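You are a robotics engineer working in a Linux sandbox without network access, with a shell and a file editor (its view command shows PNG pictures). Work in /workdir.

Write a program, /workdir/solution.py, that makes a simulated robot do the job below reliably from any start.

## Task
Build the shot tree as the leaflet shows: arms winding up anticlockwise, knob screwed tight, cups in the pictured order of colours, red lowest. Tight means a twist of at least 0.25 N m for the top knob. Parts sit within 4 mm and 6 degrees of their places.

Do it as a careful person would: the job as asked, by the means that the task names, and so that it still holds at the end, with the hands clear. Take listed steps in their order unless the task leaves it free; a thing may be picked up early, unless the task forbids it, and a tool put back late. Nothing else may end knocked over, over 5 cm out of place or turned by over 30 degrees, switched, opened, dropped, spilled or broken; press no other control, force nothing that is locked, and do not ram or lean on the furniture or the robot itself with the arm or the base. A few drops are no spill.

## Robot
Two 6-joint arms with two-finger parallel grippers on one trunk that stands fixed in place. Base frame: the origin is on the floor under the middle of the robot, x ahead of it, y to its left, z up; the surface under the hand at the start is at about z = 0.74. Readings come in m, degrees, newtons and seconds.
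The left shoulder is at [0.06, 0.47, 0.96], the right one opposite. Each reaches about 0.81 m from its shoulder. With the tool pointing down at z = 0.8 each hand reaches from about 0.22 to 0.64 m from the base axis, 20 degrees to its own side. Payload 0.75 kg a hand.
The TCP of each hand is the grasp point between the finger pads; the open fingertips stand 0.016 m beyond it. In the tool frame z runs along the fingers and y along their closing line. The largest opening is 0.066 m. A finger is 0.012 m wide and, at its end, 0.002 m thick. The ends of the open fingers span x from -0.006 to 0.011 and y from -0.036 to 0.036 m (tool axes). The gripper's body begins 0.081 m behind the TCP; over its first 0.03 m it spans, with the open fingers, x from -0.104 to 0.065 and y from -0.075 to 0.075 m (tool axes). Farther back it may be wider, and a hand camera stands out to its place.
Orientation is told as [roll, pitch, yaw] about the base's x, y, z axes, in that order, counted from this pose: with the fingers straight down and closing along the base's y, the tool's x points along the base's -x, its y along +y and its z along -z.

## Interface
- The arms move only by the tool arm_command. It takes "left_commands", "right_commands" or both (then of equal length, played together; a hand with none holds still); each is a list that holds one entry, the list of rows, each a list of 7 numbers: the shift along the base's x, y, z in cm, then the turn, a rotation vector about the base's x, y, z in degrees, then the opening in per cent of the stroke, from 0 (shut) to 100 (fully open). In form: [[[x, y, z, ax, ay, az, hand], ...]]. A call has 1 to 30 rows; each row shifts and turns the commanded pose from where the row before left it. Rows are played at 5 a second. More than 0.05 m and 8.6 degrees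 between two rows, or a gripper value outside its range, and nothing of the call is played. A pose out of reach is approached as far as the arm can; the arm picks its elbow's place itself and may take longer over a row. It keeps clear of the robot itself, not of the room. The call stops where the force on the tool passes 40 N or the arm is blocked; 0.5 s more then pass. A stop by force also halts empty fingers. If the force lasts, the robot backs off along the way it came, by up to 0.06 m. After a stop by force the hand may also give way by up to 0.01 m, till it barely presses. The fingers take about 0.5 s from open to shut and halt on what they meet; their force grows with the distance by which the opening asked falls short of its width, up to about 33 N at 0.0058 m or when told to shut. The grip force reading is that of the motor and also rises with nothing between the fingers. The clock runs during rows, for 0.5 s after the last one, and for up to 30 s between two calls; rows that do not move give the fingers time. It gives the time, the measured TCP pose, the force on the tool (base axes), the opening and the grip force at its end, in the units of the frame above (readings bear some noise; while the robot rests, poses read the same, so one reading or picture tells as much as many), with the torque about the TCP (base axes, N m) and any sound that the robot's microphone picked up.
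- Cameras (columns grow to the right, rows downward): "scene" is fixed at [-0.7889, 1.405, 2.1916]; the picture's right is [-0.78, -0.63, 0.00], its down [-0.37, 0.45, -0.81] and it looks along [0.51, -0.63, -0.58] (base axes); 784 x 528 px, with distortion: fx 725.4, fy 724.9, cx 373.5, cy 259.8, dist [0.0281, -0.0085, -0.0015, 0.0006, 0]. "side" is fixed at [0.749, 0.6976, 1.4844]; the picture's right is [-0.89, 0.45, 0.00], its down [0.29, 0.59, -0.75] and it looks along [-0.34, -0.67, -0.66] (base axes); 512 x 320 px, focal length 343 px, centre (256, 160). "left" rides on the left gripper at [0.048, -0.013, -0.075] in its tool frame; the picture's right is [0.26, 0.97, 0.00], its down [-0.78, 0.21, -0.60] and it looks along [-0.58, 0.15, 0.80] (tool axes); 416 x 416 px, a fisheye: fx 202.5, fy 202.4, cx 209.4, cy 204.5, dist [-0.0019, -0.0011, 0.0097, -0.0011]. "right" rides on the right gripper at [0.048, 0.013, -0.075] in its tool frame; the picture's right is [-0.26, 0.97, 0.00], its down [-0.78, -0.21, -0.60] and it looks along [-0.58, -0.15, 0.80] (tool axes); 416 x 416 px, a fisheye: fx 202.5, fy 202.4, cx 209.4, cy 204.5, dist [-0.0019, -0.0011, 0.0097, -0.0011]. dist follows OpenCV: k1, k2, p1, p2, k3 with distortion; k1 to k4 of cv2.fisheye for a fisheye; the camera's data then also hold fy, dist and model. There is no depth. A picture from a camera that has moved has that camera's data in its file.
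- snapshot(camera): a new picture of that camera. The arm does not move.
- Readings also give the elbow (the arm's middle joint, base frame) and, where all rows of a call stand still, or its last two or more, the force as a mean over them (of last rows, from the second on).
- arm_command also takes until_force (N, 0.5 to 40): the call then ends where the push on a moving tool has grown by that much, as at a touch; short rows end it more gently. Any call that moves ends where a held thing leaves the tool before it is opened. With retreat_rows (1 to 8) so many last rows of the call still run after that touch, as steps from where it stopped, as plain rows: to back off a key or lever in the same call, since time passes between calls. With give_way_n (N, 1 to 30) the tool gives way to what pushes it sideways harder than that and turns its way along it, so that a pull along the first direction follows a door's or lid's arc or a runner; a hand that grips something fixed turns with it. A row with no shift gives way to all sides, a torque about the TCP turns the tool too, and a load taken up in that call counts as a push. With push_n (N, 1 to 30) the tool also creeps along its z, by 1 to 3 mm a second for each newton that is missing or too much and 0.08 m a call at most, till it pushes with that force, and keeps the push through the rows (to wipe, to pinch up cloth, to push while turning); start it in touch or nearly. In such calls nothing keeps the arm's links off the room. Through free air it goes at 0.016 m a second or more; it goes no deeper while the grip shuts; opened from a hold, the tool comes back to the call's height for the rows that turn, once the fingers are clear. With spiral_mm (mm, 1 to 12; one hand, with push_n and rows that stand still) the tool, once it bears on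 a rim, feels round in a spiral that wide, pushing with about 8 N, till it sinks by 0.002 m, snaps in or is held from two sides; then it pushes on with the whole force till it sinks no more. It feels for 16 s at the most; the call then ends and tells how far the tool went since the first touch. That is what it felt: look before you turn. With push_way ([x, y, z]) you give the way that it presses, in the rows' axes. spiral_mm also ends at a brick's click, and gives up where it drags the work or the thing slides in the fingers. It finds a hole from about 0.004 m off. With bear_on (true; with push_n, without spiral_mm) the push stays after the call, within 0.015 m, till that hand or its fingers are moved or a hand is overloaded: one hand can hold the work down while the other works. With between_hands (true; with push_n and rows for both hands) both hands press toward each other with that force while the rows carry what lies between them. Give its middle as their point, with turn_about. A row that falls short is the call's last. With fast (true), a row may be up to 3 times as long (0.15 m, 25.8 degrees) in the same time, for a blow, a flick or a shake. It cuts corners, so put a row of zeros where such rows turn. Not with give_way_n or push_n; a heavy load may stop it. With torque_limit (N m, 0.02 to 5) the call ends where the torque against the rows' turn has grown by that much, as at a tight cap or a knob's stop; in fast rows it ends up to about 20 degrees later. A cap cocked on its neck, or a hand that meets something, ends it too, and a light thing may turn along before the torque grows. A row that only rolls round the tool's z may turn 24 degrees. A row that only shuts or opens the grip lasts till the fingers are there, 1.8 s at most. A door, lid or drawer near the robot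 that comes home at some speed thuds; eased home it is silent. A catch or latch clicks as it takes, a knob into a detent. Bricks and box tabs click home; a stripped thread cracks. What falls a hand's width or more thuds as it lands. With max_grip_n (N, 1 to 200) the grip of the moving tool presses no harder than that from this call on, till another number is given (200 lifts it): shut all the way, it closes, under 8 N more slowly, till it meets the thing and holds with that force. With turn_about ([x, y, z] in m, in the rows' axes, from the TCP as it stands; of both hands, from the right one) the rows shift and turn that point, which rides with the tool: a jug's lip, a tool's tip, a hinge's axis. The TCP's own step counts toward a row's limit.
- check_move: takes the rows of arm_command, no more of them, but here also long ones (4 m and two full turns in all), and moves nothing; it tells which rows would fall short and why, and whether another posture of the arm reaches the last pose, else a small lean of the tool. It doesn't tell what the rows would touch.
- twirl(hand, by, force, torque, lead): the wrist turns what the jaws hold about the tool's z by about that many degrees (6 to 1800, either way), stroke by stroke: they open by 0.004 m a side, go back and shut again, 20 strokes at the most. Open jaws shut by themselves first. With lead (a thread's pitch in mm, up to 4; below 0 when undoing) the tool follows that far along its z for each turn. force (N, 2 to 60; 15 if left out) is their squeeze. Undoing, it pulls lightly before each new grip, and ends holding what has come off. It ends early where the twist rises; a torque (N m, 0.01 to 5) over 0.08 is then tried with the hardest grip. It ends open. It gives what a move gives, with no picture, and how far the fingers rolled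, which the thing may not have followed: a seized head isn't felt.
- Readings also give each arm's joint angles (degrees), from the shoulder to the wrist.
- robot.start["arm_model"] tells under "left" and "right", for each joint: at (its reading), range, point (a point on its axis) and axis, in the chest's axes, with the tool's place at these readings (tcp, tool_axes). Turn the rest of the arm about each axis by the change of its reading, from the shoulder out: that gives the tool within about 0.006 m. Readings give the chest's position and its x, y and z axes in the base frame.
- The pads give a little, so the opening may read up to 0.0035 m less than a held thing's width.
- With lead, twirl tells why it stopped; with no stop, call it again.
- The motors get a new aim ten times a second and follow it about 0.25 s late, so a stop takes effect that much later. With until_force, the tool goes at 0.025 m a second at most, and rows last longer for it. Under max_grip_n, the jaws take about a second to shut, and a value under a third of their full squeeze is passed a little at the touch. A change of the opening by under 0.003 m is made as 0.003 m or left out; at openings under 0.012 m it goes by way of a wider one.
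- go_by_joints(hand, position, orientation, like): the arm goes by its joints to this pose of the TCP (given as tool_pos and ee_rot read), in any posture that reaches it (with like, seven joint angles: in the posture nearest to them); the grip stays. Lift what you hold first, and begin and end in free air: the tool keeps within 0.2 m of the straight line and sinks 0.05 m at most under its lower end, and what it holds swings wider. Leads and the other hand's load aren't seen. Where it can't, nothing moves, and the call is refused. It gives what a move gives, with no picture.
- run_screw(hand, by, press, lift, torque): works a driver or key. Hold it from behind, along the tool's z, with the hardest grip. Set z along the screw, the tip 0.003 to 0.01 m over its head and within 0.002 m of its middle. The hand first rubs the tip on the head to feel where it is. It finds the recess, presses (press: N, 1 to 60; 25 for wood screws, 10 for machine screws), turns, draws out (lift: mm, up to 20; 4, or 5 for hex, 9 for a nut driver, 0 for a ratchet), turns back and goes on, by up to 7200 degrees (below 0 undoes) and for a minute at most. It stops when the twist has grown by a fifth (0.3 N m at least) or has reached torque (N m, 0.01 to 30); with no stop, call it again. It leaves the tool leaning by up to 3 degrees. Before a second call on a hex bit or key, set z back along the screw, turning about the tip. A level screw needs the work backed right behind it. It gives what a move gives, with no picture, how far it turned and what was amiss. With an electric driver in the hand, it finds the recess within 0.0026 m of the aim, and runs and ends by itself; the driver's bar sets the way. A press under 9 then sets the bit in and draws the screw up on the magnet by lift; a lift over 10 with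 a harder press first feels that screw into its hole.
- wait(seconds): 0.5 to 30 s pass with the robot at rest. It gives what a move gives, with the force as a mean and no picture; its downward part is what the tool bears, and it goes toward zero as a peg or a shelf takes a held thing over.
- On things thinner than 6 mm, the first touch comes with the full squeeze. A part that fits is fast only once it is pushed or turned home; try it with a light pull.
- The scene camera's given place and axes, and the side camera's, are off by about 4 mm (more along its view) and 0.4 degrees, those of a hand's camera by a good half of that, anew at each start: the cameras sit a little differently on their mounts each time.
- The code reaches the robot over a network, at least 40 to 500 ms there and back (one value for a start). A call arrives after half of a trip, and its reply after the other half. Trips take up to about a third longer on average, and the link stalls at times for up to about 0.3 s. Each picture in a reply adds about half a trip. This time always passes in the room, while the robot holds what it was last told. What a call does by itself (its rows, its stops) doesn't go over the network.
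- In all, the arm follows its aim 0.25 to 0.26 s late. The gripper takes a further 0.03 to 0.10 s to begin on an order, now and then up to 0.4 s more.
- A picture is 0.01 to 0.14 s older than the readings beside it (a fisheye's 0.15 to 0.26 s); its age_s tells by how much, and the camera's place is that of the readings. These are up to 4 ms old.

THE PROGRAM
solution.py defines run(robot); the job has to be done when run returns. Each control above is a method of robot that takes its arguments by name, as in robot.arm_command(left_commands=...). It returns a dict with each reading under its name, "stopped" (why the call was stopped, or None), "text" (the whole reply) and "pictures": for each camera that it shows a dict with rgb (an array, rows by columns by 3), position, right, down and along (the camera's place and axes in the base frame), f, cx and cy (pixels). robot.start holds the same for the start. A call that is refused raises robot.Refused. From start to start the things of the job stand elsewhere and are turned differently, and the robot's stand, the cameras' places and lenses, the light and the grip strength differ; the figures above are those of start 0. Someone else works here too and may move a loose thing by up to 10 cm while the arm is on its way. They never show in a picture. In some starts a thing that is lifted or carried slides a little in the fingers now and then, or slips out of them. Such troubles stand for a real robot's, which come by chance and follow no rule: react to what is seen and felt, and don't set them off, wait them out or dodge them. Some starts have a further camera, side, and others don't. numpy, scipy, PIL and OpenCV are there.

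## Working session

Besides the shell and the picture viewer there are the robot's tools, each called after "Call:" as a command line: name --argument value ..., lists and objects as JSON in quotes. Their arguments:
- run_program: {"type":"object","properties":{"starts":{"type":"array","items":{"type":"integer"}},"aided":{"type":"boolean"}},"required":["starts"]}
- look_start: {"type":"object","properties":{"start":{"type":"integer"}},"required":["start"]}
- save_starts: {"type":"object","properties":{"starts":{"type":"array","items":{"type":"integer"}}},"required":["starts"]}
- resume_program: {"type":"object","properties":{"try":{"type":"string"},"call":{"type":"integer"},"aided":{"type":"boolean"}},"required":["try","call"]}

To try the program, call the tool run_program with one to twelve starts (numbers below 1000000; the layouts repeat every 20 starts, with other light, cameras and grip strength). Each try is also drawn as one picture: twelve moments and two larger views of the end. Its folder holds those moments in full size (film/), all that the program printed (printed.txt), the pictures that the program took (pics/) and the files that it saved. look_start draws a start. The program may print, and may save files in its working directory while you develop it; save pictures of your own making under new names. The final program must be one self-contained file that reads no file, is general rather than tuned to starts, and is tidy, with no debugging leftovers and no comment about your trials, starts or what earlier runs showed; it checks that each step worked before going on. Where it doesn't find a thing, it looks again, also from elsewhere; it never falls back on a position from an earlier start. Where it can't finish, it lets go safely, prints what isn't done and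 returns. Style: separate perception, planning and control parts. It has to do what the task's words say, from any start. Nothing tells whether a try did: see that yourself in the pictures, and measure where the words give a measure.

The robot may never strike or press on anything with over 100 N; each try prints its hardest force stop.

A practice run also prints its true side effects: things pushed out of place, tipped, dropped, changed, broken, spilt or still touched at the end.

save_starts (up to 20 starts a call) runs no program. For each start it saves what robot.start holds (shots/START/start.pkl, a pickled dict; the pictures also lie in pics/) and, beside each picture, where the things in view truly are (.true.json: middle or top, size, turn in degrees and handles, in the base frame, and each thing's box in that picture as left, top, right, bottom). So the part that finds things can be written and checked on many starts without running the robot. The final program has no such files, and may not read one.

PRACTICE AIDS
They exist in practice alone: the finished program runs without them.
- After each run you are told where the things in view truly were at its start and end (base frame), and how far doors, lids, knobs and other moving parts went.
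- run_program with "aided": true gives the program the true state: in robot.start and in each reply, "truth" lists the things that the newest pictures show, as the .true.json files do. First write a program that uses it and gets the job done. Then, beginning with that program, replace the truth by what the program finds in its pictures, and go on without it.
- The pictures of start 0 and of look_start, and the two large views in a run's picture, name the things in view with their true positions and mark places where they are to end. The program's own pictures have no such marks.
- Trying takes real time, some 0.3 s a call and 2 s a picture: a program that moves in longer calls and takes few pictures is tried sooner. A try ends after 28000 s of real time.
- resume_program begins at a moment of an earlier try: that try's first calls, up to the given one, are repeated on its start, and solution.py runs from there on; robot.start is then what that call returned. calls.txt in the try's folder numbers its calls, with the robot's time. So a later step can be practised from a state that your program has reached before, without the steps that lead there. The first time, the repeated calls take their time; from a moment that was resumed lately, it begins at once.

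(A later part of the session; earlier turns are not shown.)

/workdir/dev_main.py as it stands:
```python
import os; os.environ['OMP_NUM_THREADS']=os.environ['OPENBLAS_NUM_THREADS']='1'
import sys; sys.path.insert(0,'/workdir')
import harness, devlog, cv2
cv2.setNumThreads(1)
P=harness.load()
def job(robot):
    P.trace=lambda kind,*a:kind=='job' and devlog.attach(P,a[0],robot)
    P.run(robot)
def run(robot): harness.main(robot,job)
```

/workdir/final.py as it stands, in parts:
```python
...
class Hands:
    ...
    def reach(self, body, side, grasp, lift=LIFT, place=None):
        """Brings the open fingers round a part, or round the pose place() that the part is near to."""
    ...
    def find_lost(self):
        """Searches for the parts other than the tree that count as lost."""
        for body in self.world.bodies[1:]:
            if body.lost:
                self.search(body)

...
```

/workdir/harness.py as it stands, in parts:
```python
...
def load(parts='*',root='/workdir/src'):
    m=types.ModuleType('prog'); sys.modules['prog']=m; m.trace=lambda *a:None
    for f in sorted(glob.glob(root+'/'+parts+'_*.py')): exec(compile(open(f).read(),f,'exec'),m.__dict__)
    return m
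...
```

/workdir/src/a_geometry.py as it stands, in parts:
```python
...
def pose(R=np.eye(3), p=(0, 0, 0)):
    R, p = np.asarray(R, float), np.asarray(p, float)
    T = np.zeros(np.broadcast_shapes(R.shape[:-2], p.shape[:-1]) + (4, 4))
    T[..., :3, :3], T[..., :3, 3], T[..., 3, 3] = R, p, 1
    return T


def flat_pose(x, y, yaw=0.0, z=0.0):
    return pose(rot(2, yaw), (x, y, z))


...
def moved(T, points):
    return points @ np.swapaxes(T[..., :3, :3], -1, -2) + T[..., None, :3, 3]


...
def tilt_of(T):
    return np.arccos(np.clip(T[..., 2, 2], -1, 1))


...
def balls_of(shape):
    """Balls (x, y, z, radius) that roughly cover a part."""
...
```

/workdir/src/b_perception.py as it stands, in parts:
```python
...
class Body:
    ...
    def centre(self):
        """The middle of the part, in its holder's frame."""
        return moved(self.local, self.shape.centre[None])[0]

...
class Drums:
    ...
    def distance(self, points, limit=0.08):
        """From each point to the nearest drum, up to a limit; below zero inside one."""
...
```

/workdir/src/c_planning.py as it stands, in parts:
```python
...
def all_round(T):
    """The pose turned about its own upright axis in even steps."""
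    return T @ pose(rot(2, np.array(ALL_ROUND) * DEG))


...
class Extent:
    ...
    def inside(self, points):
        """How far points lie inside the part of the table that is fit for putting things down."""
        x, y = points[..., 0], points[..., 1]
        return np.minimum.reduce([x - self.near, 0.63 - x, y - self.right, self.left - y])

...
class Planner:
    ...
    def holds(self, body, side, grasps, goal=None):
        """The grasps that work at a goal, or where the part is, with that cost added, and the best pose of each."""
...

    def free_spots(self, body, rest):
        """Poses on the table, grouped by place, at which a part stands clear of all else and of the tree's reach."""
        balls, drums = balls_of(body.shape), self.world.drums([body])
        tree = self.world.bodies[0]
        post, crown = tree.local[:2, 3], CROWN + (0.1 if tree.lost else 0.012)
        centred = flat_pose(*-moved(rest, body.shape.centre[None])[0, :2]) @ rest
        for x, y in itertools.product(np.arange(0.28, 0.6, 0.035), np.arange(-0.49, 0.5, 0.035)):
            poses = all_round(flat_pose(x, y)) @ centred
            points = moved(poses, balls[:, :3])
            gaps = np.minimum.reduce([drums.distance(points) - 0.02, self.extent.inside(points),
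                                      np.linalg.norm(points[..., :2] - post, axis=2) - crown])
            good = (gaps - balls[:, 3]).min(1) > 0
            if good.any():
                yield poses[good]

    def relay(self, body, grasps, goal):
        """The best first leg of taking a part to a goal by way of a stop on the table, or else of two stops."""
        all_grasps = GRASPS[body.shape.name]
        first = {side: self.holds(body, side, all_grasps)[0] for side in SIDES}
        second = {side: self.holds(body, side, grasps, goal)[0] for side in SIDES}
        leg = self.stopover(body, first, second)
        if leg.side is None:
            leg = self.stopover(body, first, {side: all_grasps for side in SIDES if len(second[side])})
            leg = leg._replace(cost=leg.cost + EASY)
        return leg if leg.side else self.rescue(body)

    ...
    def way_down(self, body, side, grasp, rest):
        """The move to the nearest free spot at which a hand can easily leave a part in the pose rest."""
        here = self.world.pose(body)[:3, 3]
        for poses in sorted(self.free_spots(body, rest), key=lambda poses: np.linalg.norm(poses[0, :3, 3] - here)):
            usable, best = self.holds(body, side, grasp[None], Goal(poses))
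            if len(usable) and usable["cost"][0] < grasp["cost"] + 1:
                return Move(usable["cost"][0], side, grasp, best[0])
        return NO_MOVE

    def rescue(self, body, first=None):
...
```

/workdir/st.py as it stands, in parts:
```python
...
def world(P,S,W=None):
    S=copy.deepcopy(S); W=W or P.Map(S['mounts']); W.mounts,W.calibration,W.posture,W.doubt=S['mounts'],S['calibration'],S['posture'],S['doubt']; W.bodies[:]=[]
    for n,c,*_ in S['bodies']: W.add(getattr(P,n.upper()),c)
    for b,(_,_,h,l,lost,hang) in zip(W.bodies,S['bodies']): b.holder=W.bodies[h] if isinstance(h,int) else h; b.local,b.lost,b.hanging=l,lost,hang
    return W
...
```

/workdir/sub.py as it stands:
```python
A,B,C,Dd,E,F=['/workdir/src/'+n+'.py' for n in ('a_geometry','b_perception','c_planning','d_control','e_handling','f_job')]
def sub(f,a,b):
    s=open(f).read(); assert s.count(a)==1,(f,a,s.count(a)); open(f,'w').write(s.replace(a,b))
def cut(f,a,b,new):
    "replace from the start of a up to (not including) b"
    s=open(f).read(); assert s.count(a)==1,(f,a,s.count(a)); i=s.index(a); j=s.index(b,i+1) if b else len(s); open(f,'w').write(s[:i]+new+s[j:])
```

View /workdir/v/a.png

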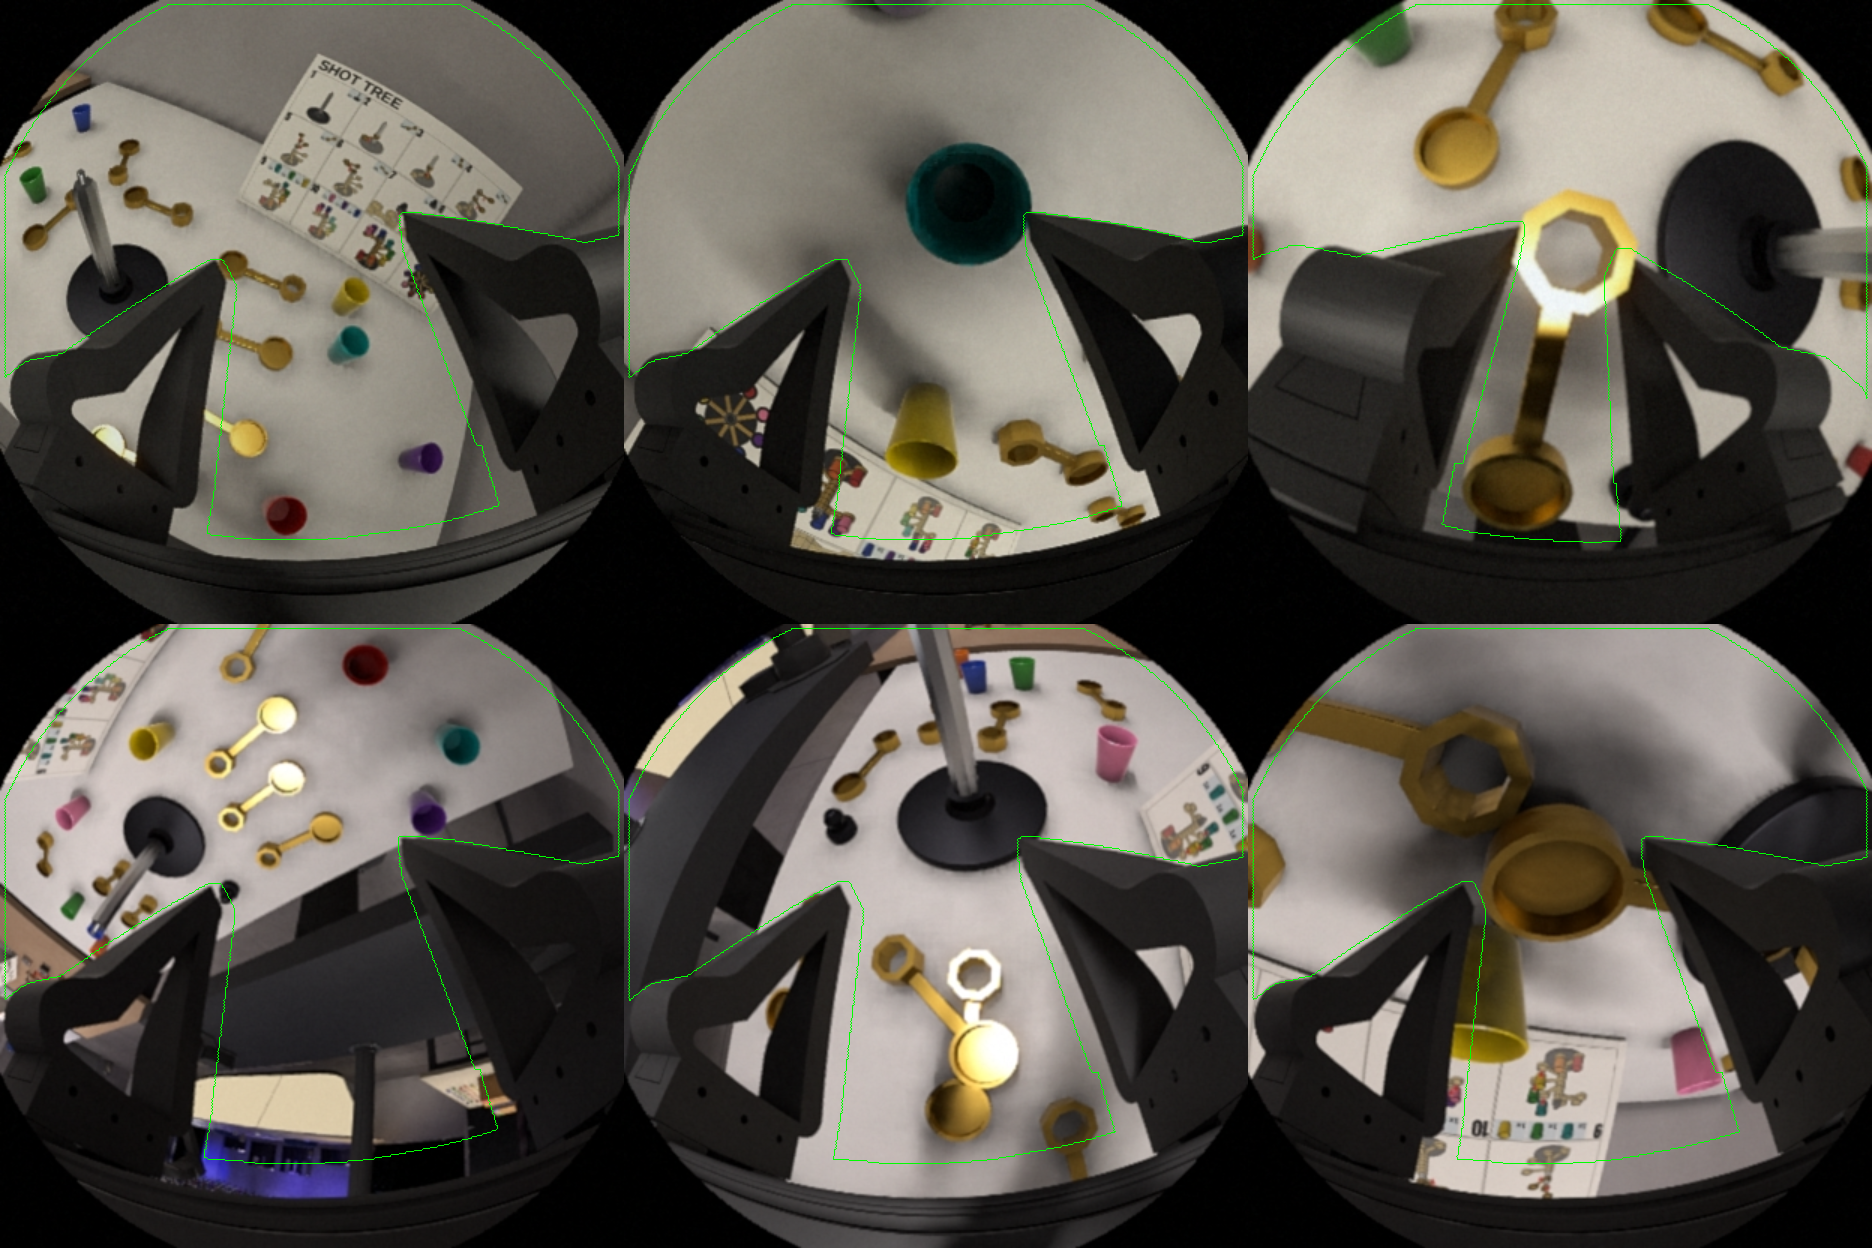

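```bash
cd /workdir; grep -n "TROUBLE\|search\|clear away\|=====" runs/034_start703/out.txt | cut -c1-170 | head -90
```

```text
10:c42 ===== arm 1 on the post
22:c52 TROUBLE the arm slipped out of the right hand
24:c53 search arm
37:c64 search arm
44:c69 search yellow cup
58:c81 clear away arm True 10.6262 60.0
60:c81 TROUBLE the arm is not where it was
62:c81 search red cup
75:c91 search teal cup
88:c102 TROUBLE cannot make out how the teal cup lies
90:c102 search teal cup
103:c115 search arm
116:c127 search arm
123:c132 search arm
129:c136 clear away arm True 10.7853 60.0
131:c136 TROUBLE the arm is not where it was
133:c136 search arm
146:c149 search arm
152:c153 clear away arm True 10.9817 60.0
154:c153 TROUBLE the arm is not where it was
156:c153 search purple cup
170:c165 search arm
183:c176 search arm
190:c181 clear away arm True 10.7523 60.0
208:c197 search arm
221:c208 search arm
227:c212 ===== arm 1 on the post
257:c234 search blue cup
270:c246 search arm
276:c250 ===== arm 2 on the post
288:c261 TROUBLE the arm slipped out of the right hand
290:c262 search arm
299:c269 clear away arm True inf None
300:c269 clear away arm True inf None
301:c269 clear away arm True inf None
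302:c269 ===== arm 2 on the post
303:c269 clear away arm True inf None
337:c294 clear away arm True inf None
338:c294 clear away arm True inf None
339:c294 clear away arm True inf None
340:c294 ===== arm 3 on the post
341:c294 clear away arm True inf None
353:c305 TROUBLE the arm slipped out of the right hand
355:c306 search arm
361:c310 clear away arm True inf None
362:c310 clear away arm True inf None
363:c310 clear away arm True inf None
364:c310 ===== arm 3 on the post
365:c310 clear away arm True inf None
404:c337 clear away arm True inf None
405:c337 clear away arm True inf None
406:c337 clear away arm True inf None
407:c337 ===== arm 4 on the post
408:c337 clear away arm True inf None
438:c363 TROUBLE the arm slipped out of the left hand
440:c364 search arm
453:c375 clear away arm True inf None
454:c375 clear away arm True inf None
455:c375 clear away arm True inf None
456:c375 ===== arm 4 on the post
457:c375 clear away arm True inf None
476:c390 search teal cup
490:c402 search arm
523:c427 search arm
534:c435 clear away arm True 5.3682 15.0
552:c451 search arm
558:c455 search yellow cup
572:c467 clear away arm True inf None
573:c467 clear away arm True inf None
574:c467 clear away arm True inf None
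575:c467 ===== arm 5 on the post
576:c467 clear away arm True inf None
606:c492 TROUBLE the arm slipped out of the left hand
608:c493 search arm
621:c504 clear away arm True inf None
622:c504 clear away arm True inf None
623:c504 clear away arm True inf None
624:c504 ===== arm 5 on the post
625:c504 clear away arm True inf None
660:c525 clear away arm True inf None
661:c525 clear away arm True inf None
662:c525 clear away arm True inf None
663:c525 ===== arm 6 on the post
664:c525 clear away arm True inf None
675:c537 TROUBLE the arm slipped out of the left hand
677:c538 search arm
686:c546 clear away arm True inf None
687:c546 clear away arm False 2.0371 0.0
705:c562 clear away arm True 7.6671 0.0
709:c565 TROUBLE the arm is not where it was
```

```bash
cd /workdir; cat fake.py; cat y9.py
```

```text
"kinematic stand-in: the map is the truth; tests flow and planning"
import os; os.environ['OMP_NUM_THREADS']=os.environ['OPENBLAS_NUM_THREADS']='1'
import harness,sys,json,time,pickle,numpy as np,devlog,traceback
from scipy.spatial.transform import Rotation as Rot
P=harness.load(); D=P.DEG; P.print=lambda *a:None
def layout(s):
    T={}
    for c in ['scene','side','left','right']:
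        try: th=json.load(open(f'shots/{s}/pics/000_{c}.true.json'))['things']
        except FileNotFoundError: continue
        for t in th: T[tuple(t['centre'])]=t
    return [(t['name'],P.flat_pose(*t['centre'][:2],t['yaw']*D)@P.flat_pose(-0.0515*('arm' in t['name']),0)) for t in T.values()]
KNOWN={4:((.415,-.06),(.489,-.197)),6:((.465,-.01),(.336,-.091)),7:((.465,-.11),(.323,-.182)),8:((.465,-.01),(.334,-.06)),9:((.415,-.06),(.439,.156)),10:((.465,-.01),(.306,-.076)),11:((.515,-.11),(.702,-.223)),12:((.465,-.11),(.33,-.135)),13:((.465,-.01),(.335,.203)),14:((.465,-.01),(.307,.025))}
class Fake:
    class Refused(Exception): pass
    def __init__(s):
        s.start=pickle.load(open('shots/0/start.pkl','rb')); s.r=dict(s.start); s.log=[0]; s.width=0.036; s.strokes=0; s.rows=0
        s.C={}
        for h in P.SIDES: q=P.inverse(h,P.tool_reading(h,s.r)); s.C[h]=P.forward(h,q-P.JOINT_SAG*P.gravity_levers(h,q))[2]
    def arm_command(s,**k):
        h='left' if 'left_commands' in k else 'right'; rows=k[h+'_commands'][0]; C=C0=s.C[h]; s.log.append(0); s.rows+=len(rows)+3
        for row in rows:
            assert np.linalg.norm(row[:3])<=5 and np.linalg.norm(row[3:6])<=8.6 and 0<=row[6]<=100
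            C=P.pose(Rot.from_rotvec(np.array(row[3:6])*D).as_matrix()@C[:3,:3],C[:3,3]+np.array(row[:3])/100)
        s.C[h]=C; q=c=P.inverse(h,C)
        for _ in range(3): q=c+P.JOINT_SAG*P.gravity_levers(h,q)
        T=P.forward(h,q)[2]; r=s.r=dict(s.r,stopped=None); j=s.job
        r[h+'_tool_pos']=T[:3,3]+[0,0,0.74]; r[h+'_ee_rot']=Rot.from_matrix(T[:3,:3]@P.FINGERS_DOWN.T).as_euler('xyz',degrees=True)
        r[h+'_grip_width']=rows[-1][6]/100*0.066 or s.width-0.001
        r[h+'_ft_torque']=[0,0,0.6*(j.knob.holder is j.tree and j.knob.local[2,3]<0.2017)]
        return r
def make(s,post=None,seed=0):
    R=Fake(); j=P.Job(R); R.job=j; W=j.world; H=j.hands; rng=np.random.default_rng(s+100*seed); lay=layout(s)
    j.tree=W.add(P.TREE,'dark')
    for n,T in lay:
        b=W.add(P.ARM,'gold') if 'arm' in n else W.add(P.CUP,n.split()[0]); b.local=T
    j.knob=W.add(P.KNOB,'dark'); dr=W.drums([j.tree,j.knob])
    if post is None:
        c=np.array([(0.465,-0.01,0.005),(0.415,-0.06,0.005),(0.465,-0.11,0.005),(0.515,-0.11,0.005),(0.465,-0.06,0.005),(0.415,-0.01,0.005)]); post=KNOWN[s][0] if s in KNOWN else c[dr.distance(c,0.2).argmax()][:2]
    j.tree.local=P.flat_pose(*post); dr=W.drums([j.knob])
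    while 1:
        c=np.array([rng.uniform(0.28,0.66),rng.uniform(-0.45,0.45),0.005])
        if dr.distance(c[None])[0]>0.045 and np.linalg.norm(c[:2]-post)>0.15: j.knob.local=P.flat_pose(*c[:2]); break
    if s in KNOWN and not seed: j.knob.local=P.flat_pose(*KNOWN[s][1])
    if seed: j.tree.local=P.flat_pose(*rng.normal(0,0.005,2))@j.tree.local@P.flat_pose(0,0,rng.normal(0,0.02))
    if seed:
        for h in P.SIDES: W.calibration[h][0]=rng.normal(0,[.8,.3,.3,2.5,1.5,2.5])*D
    j.arms=[b for b in W.bodies if b.shape is P.ARM]; j.cups=sorted((b for b in W.bodies if b.shape is P.CUP),key=lambda b:P.COLOUR_ORDER.index(b.colour))
    def survey():
        for h,L in H.limbs.items(): L.travel([P.mirrored(h,P.PARK)]); W.move(h,L.q)
        for b in W.bodies: j.planner.extent.include(b)
        j.tree.local=j.tree.local@P.flat_pose(0,0,j.planner.tree_turn(j.tree,j.cups))
    def look(side):
        for b in W.bodies: b.seen=True
    reach=H.reach
    def myreach(body,side,grasp,*a): R.width=float(grasp['width']); return reach(body,side,grasp,*a)
    j.survey=survey; H.look=look; H.reach=myreach
    return R,j
if __name__=='__main__':
  for s in eval(sys.argv[1]):
    R,j=make(s%20,seed=s//20); t=time.process_time(); out=[]
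    if len(j.world.bodies)<18: print(s,'incomplete'); continue
    def trace(kind,*a):
        if kind=='step':
            if a[0]=='reach': out.append('%s%s%.1f'%(a[1].split()[0][:3],a[2][0].upper(),a[3]['cost']))
            elif a[0]=='put down': out.append('>')
            elif a[0]=='arc': out.append('arc%d'%a[1])
            elif a[0]=='TROUBLE': out.append('\n  !!%s!!'%a[1])
    P.trace=trace
    if len(sys.argv)>2: devlog.attach(P,j,R,False)
    j.build(); j.hands.withdraw()
    if j.to_do(): out.append('FAILED')
    print(s,j.tree.local[:2,3],round(P.yaw_of(j.tree.local)/D),'calls',len(R.log),'cpu %d'%(time.process_time()-t),' '.join(out),flush=True)
"kinematic test of the rescue of fallen parts"
import fake,sys,time,numpy as np
P=fake.P; D=P.DEG
for s in eval(sys.argv[1]):
    R,j=fake.make(s%20,seed=1+s//20); W=j.world; H=j.hands; rng=np.random.default_rng(s)
    if len(W.bodies)<18: continue
    j.survey(); out=[]
    b=[j.arms[s%8],j.arms[s%8],j.arms[s%8],j.cups[s%8],j.knob][s%5] if len(sys.argv)<3 or sys.argv[2]=='all' else j.arms[s%8]
    rests=P.resting_poses(b.shape); k=rng.integers(1,len(rests)); dr=W.drums([b]); balls=P.balls_of(b.shape)
    while 1:
        T=P.flat_pose(rng.uniform(0.26,0.68),rng.uniform(-0.45,0.45),rng.uniform(0,6.28))@P.flat_pose(*-P.moved(rests[k],b.shape.centre[None])[0,:2])@rests[k]
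        if (dr.distance(P.moved(T,balls[:,:3]))-balls[:,3]).min()>0: break
    b.local=T; j.planner.extent.include(b); c0=b.centre()
    def search(body):
        T=body.local; c=body.centre()
        if P.tilt_of(T)<P.RIGHTS_ITSELF[body.shape.name]: W.put(body,P.flat_pose(*c[:2],P.yaw_of(T))@P.flat_pose(-body.shape.centre[0],0),P.ON_TABLE)
        else: W.put(body,T,P.ON_TABLE)
    H.search=search
    def trace(kind,*a):
        if kind=='step':
            if a[0]=='reach': out.append('%s%s w%d %.1f'%(a[1].split()[0][:3],a[2][0].upper(),a[3]['width']*1000,a[3]['cost']))
            elif a[0]=='clear away': out.append('[%s %s cost %.1f tilt %s]'%(a[1],a[2],a[3],a[4] and round(a[4])))
    P.trace=trace; t=time.process_time()
    try: j.recover()
    except P.Trouble as e: out.append('!! %s'%e)
    if b.awry() and len(sys.argv)>3:
        import pickle,st; pickle.dump(st.dump(P,j),open('states/y9_%d.pkl'%s,'wb'))
    print(s,b.shape.name,'rest',k,c0[:2],'yaw %d'%(P.yaw_of(T)/D),'cpu %d'%(time.process_time()-t),'FAILED' if b.awry() else 'ok',*out,flush=True)
```

```bash
cd /workdir; PYTHONPATH=. python3 - <<'E'
from sub import *
cut(C,'    def free_spots(self, body, rest):','    def relay(self','''    def free_spots(self, body, rest):
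        """Poses on the table, grouped by place, at which a part stands clear of all else and of the tree's reach."""
        balls, drums = balls_of(body.shape), self.world.drums([body])
        tree = self.world.bodies[0]
        post, crown = tree.local[:2, 3], CROWN + (0.1 if tree.lost else 0.012)
        centred = flat_pose(*-moved(rest, body.shape.centre[None])[0, :2]) @ rest
        footprint = moved(centred, balls[:, :3])
        radii = balls[:, 3] + 0.6 * footprint[:, 2] * np.sin(tilt_of(rest))  # a tipped part needs room to fall
        footprint[:, 2] = 0.01
        for x, y in itertools.product(np.arange(0.28, 0.6, 0.035), np.arange(-0.49, 0.5, 0.035)):
            turns = all_round(flat_pose(x, y))
            points = moved(turns, footprint)
            gaps = np.minimum.reduce([drums.distance(points, 0.12) - 0.02, self.extent.inside(points),
                                      np.linalg.norm(points[..., :2] - post, axis=2) - crown])
            good = (gaps - radii).min(1) > 0
            if good.any():
                yield turns[good] @ centred

''')
sub(E,'''        """Searches for the parts other than the tree that count as lost."""
        for body in self.world.bodies[1:]:
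''','''        """Searches for the parts other than the tree that count as lost, or turn out to be lost meanwhile."""
        for body in 2 * self.world.bodies[1:]:
''')
E
(python3 y9.py "range(0,40)" arm > y9a.txt 2>&1 &  python3 y9.py "range(40,80)" all > y9b.txt 2>&1; wait); cut -c1-150 y9a.txt y9b.txt | grep -c ok; cut -c1-200 y9a.txt y9b.txt | grep -v " ok "
```

```text
71
6 arm rest 2 [ 0.4  -0.12] yaw 134 cpu 4 FAILED [arm True cost inf tilt None] [arm True cost inf tilt None] [arm True cost inf tilt None]
26 arm rest 3 [0.6  0.04] yaw -131 cpu 0 FAILED [arm True cost inf tilt None] [arm True cost inf tilt None] [arm True cost inf tilt None]
30 arm rest 1 [ 0.31 -0.09] yaw 32 cpu 5 FAILED [arm True cost inf tilt None] [arm True cost inf tilt None] [arm True cost inf tilt None]
37 arm rest 1 [0.62 0.18] yaw -91 cpu 5 FAILED [arm True cost 35.7 tilt 165] armL w36 0.2 [arm True cost 35.5 tilt 165] armL w36 0.0 [arm True cost 35.5 tilt 165] armL w36 0.0
46 arm rest 2 [ 0.65 -0.37] yaw -133 cpu 4 FAILED [arm True cost inf tilt None] [arm True cost inf tilt None] [arm True cost inf tilt None]
57 arm rest 1 [ 0.43 -0.31] yaw -25 cpu 4 FAILED [arm True cost 35.6 tilt 180] armR w36 0.0 [arm True cost 35.4 tilt 165] armR w46 0.0 [arm True cost 35.3 tilt 165] armR w46 0.0
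68 cup rest 1 [0.67 0.17] yaw 46 cpu 0 FAILED [teal cup True cost inf tilt None] [teal cup True cost inf tilt None] [teal cup True cost inf tilt None]
77 arm rest 1 [ 0.49 -0.23] yaw -59 cpu 4 FAILED [arm True cost 35.6 tilt 180] armR w36 0.0 [arm True cost 35.5 tilt 165] armR w36 0.0 [arm True cost inf tilt None]
78 cup rest 2 [0.64 0.02] yaw 121 cpu 0 FAILED [purple cup True cost inf tilt None] [purple cup True cost inf tilt None] [purple cup True cost inf tilt None]
```

```bash
cd /workdir; cat > z2.py <<'E'
import harness,sys,runpy
harness.load.__defaults__=('*','/workdir/old/src_034')
sys.argv=sys.argv[1:]
runpy.run_path(sys.argv[0],run_name='__main__')
E
(python3 z2.py y9.py "range(0,40)" arm > f0.txt 2>&1 &  python3 z2.py y9.py "range(40,80)" all > f1.txt 2>&1; wait); cut -c1-150 f0.txt f1.txt | grep -c ok; cut -c1-200 f0.txt f1.txt | grep -v " ok "; grep -h "^37 \|^57 \|^77 " f0.txt f1.txt | cut -c1-250
```

```text
77
26 arm rest 3 [0.6  0.04] yaw -131 cpu 0 FAILED [arm True cost inf tilt None] [arm True cost inf tilt None] [arm True cost inf tilt None]
68 cup rest 1 [0.67 0.17] yaw 46 cpu 0 FAILED [teal cup True cost inf tilt None] [teal cup True cost inf tilt None] [teal cup True cost inf tilt None]
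78 cup rest 2 [0.64 0.02] yaw 121 cpu 0 FAILED [purple cup True cost inf tilt None] [purple cup True cost inf tilt None] [purple cup True cost inf tilt None]
37 arm rest 1 [0.62 0.18] yaw -91 cpu 3 ok [arm True cost 35.7 tilt 165] armL w36 0.2 [arm True cost 9.8 tilt 45] armR w36 1.6
57 arm rest 1 [ 0.43 -0.31] yaw -25 cpu 3 ok [arm True cost 35.6 tilt 180] armR w36 0.0 [arm True cost 11.2 tilt 60] armR w46 1.4
77 arm rest 1 [ 0.49 -0.23] yaw -59 cpu 4 ok [arm True cost 35.6 tilt 180] armR w36 0.0 [arm True cost 13.9 tilt 60] armR w46 4.4
```

```bash
cd /workdir; PYTHONPATH=. python3 - <<'E'
from sub import *
sub(C,'def free_spots(self, body, rest):','def free_spots(self, body, rest, fall=0.0):')
sub(C,'0.6 * footprint[:, 2] * np.sin(tilt_of(rest))','fall * footprint[:, 2] * np.sin(tilt_of(rest))')
sub(C,'''        here = self.world.pose(body)[:3, 3]
        for poses in sorted(self.free_spots(body, rest), key=lambda poses: np.linalg.norm(poses[0, :3, 3] - here)):
            usable, best = self.holds(body, side, grasp[None], Goal(poses))
            if len(usable) and usable["cost"][0] < grasp["cost"] + 1:
                return Move(usable["cost"][0], side, grasp, best[0])
''','''        here = self.world.pose(body)[:3, 3]
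        for fall in (0.7, 0.35, 0.0):
            for poses in sorted(self.free_spots(body, rest, fall), key=lambda p: np.linalg.norm(p[0, :3, 3] - here)):
                usable, best = self.holds(body, side, grasp[None], Goal(poses))
                if len(usable) and usable["cost"][0] < grasp["cost"] + 1:
                    return Move(usable["cost"][0], side, grasp, best[0])
''')
E
(python3 y9.py "range(0,40)" arm > y9a.txt 2>&1 &  python3 y9.py "range(40,80)" all > y9b.txt 2>&1; wait); cut -c1-150 y9a.txt y9b.txt | grep -c ok; cut -c1-200 y9a.txt y9b.txt | grep -v " ok "; grep -oh "cpu [0-9]*" y9a.txt y9b.txt | sort -k2 -n | tail -3
```

```text
77
26 arm rest 3 [0.6  0.04] yaw -131 cpu 0 FAILED [arm True cost inf tilt None] [arm True cost inf tilt None] [arm True cost inf tilt None]
68 cup rest 1 [0.67 0.17] yaw 46 cpu 0 FAILED [teal cup True cost inf tilt None] [teal cup True cost inf tilt None] [teal cup True cost inf tilt None]
78 cup rest 2 [0.64 0.02] yaw 121 cpu 0 FAILED [purple cup True cost inf tilt None] [purple cup True cost inf tilt None] [purple cup True cost inf tilt None]
cpu 3
cpu 3
cpu 4
```

```bash
cd /workdir; (python3 fake.py "range(20,30)" > f0.txt 2>&1 &  python3 fake.py "range(30,40)" > f1.txt 2>&1; wait); cut -c1-60 f0.txt f1.txt; grep -c "FAILED\|!!" f0.txt f1.txt
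```

```text
20 [ 0.47 -0.  ] 138 calls 413 cpu 18 armR0.5 armL0.7 armL0.
21 [ 0.46 -0.01] 179 calls 408 cpu 17 armR0.5 armR0.5 armL0.
22 [ 0.41 -0.01] 180 calls 390 cpu 23 armL1.6 > armL0.5 armR
23 [ 0.4  -0.01] 133 calls 373 cpu 16 armR0.5 armR0.5 armR0.
24 [ 0.41 -0.06] 90 calls 399 cpu 19 armR0.0 > armL0.5 armR0
25 [ 0.46 -0.05] -179 calls 407 cpu 18 armR1.1 > armR0.5 arm
26 [ 0.47 -0.01] 91 calls 416 cpu 16 armL0.5 armR0.5 armL0.8
27 [ 0.46 -0.11] 137 calls 424 cpu 20 armR0.3 > armR0.5 armR
28 [ 0.47 -0.  ] 88 calls 404 cpu 19 armL0.5 armR0.5 armL0.6
29 [ 0.41 -0.06] 91 calls 419 cpu 18 purR0.0 > armR0.9 > arm
30 [ 0.46 -0.01] 91 calls 405 cpu 20 armR3.0 > armL0.5 armL0
31 [ 0.52 -0.1 ] 136 calls 416 cpu 18 armR2.7 > armR0.5 armR
32 [ 0.47 -0.12] 135 calls 429 cpu 18 armR0.5 armR0.5 armR0.
33 [ 0.48 -0.01] 89 calls 435 cpu 22 armR1.5 > armR0.7 armL0
34 [ 0.46 -0.02] 179 calls 397 cpu 19 purR0.0 > armR0.5 armL
35 [ 0.46 -0.01] -180 calls 400 cpu 19 pinL0.5 > armR0.5 arm
36 [ 0.47 -0.12] 135 calls 434 cpu 18 armR0.3 > armR0.5 armR
37 [ 0.46 -0.05] 180 calls 389 cpu 17 armR0.5 armR0.5 armR1.
38 [ 0.52 -0.12] 135 calls 432 cpu 17 armR0.5 armR0.5 armR0.
39 [ 0.46 -0.06] 90 calls 404 cpu 17 armR0.5 armR0.5 armR0.5
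f0.txt:0
f1.txt:0
```

```bash
cd /workdir; rm -rf old/src_035; cp -r src old/src_035; cp dev_main.py solution.py; df -h /workdir | tail -1; du -sh runs
```

```text
/dev/vda        252G  9.5G   72G  12% /
7.7G	runs
```

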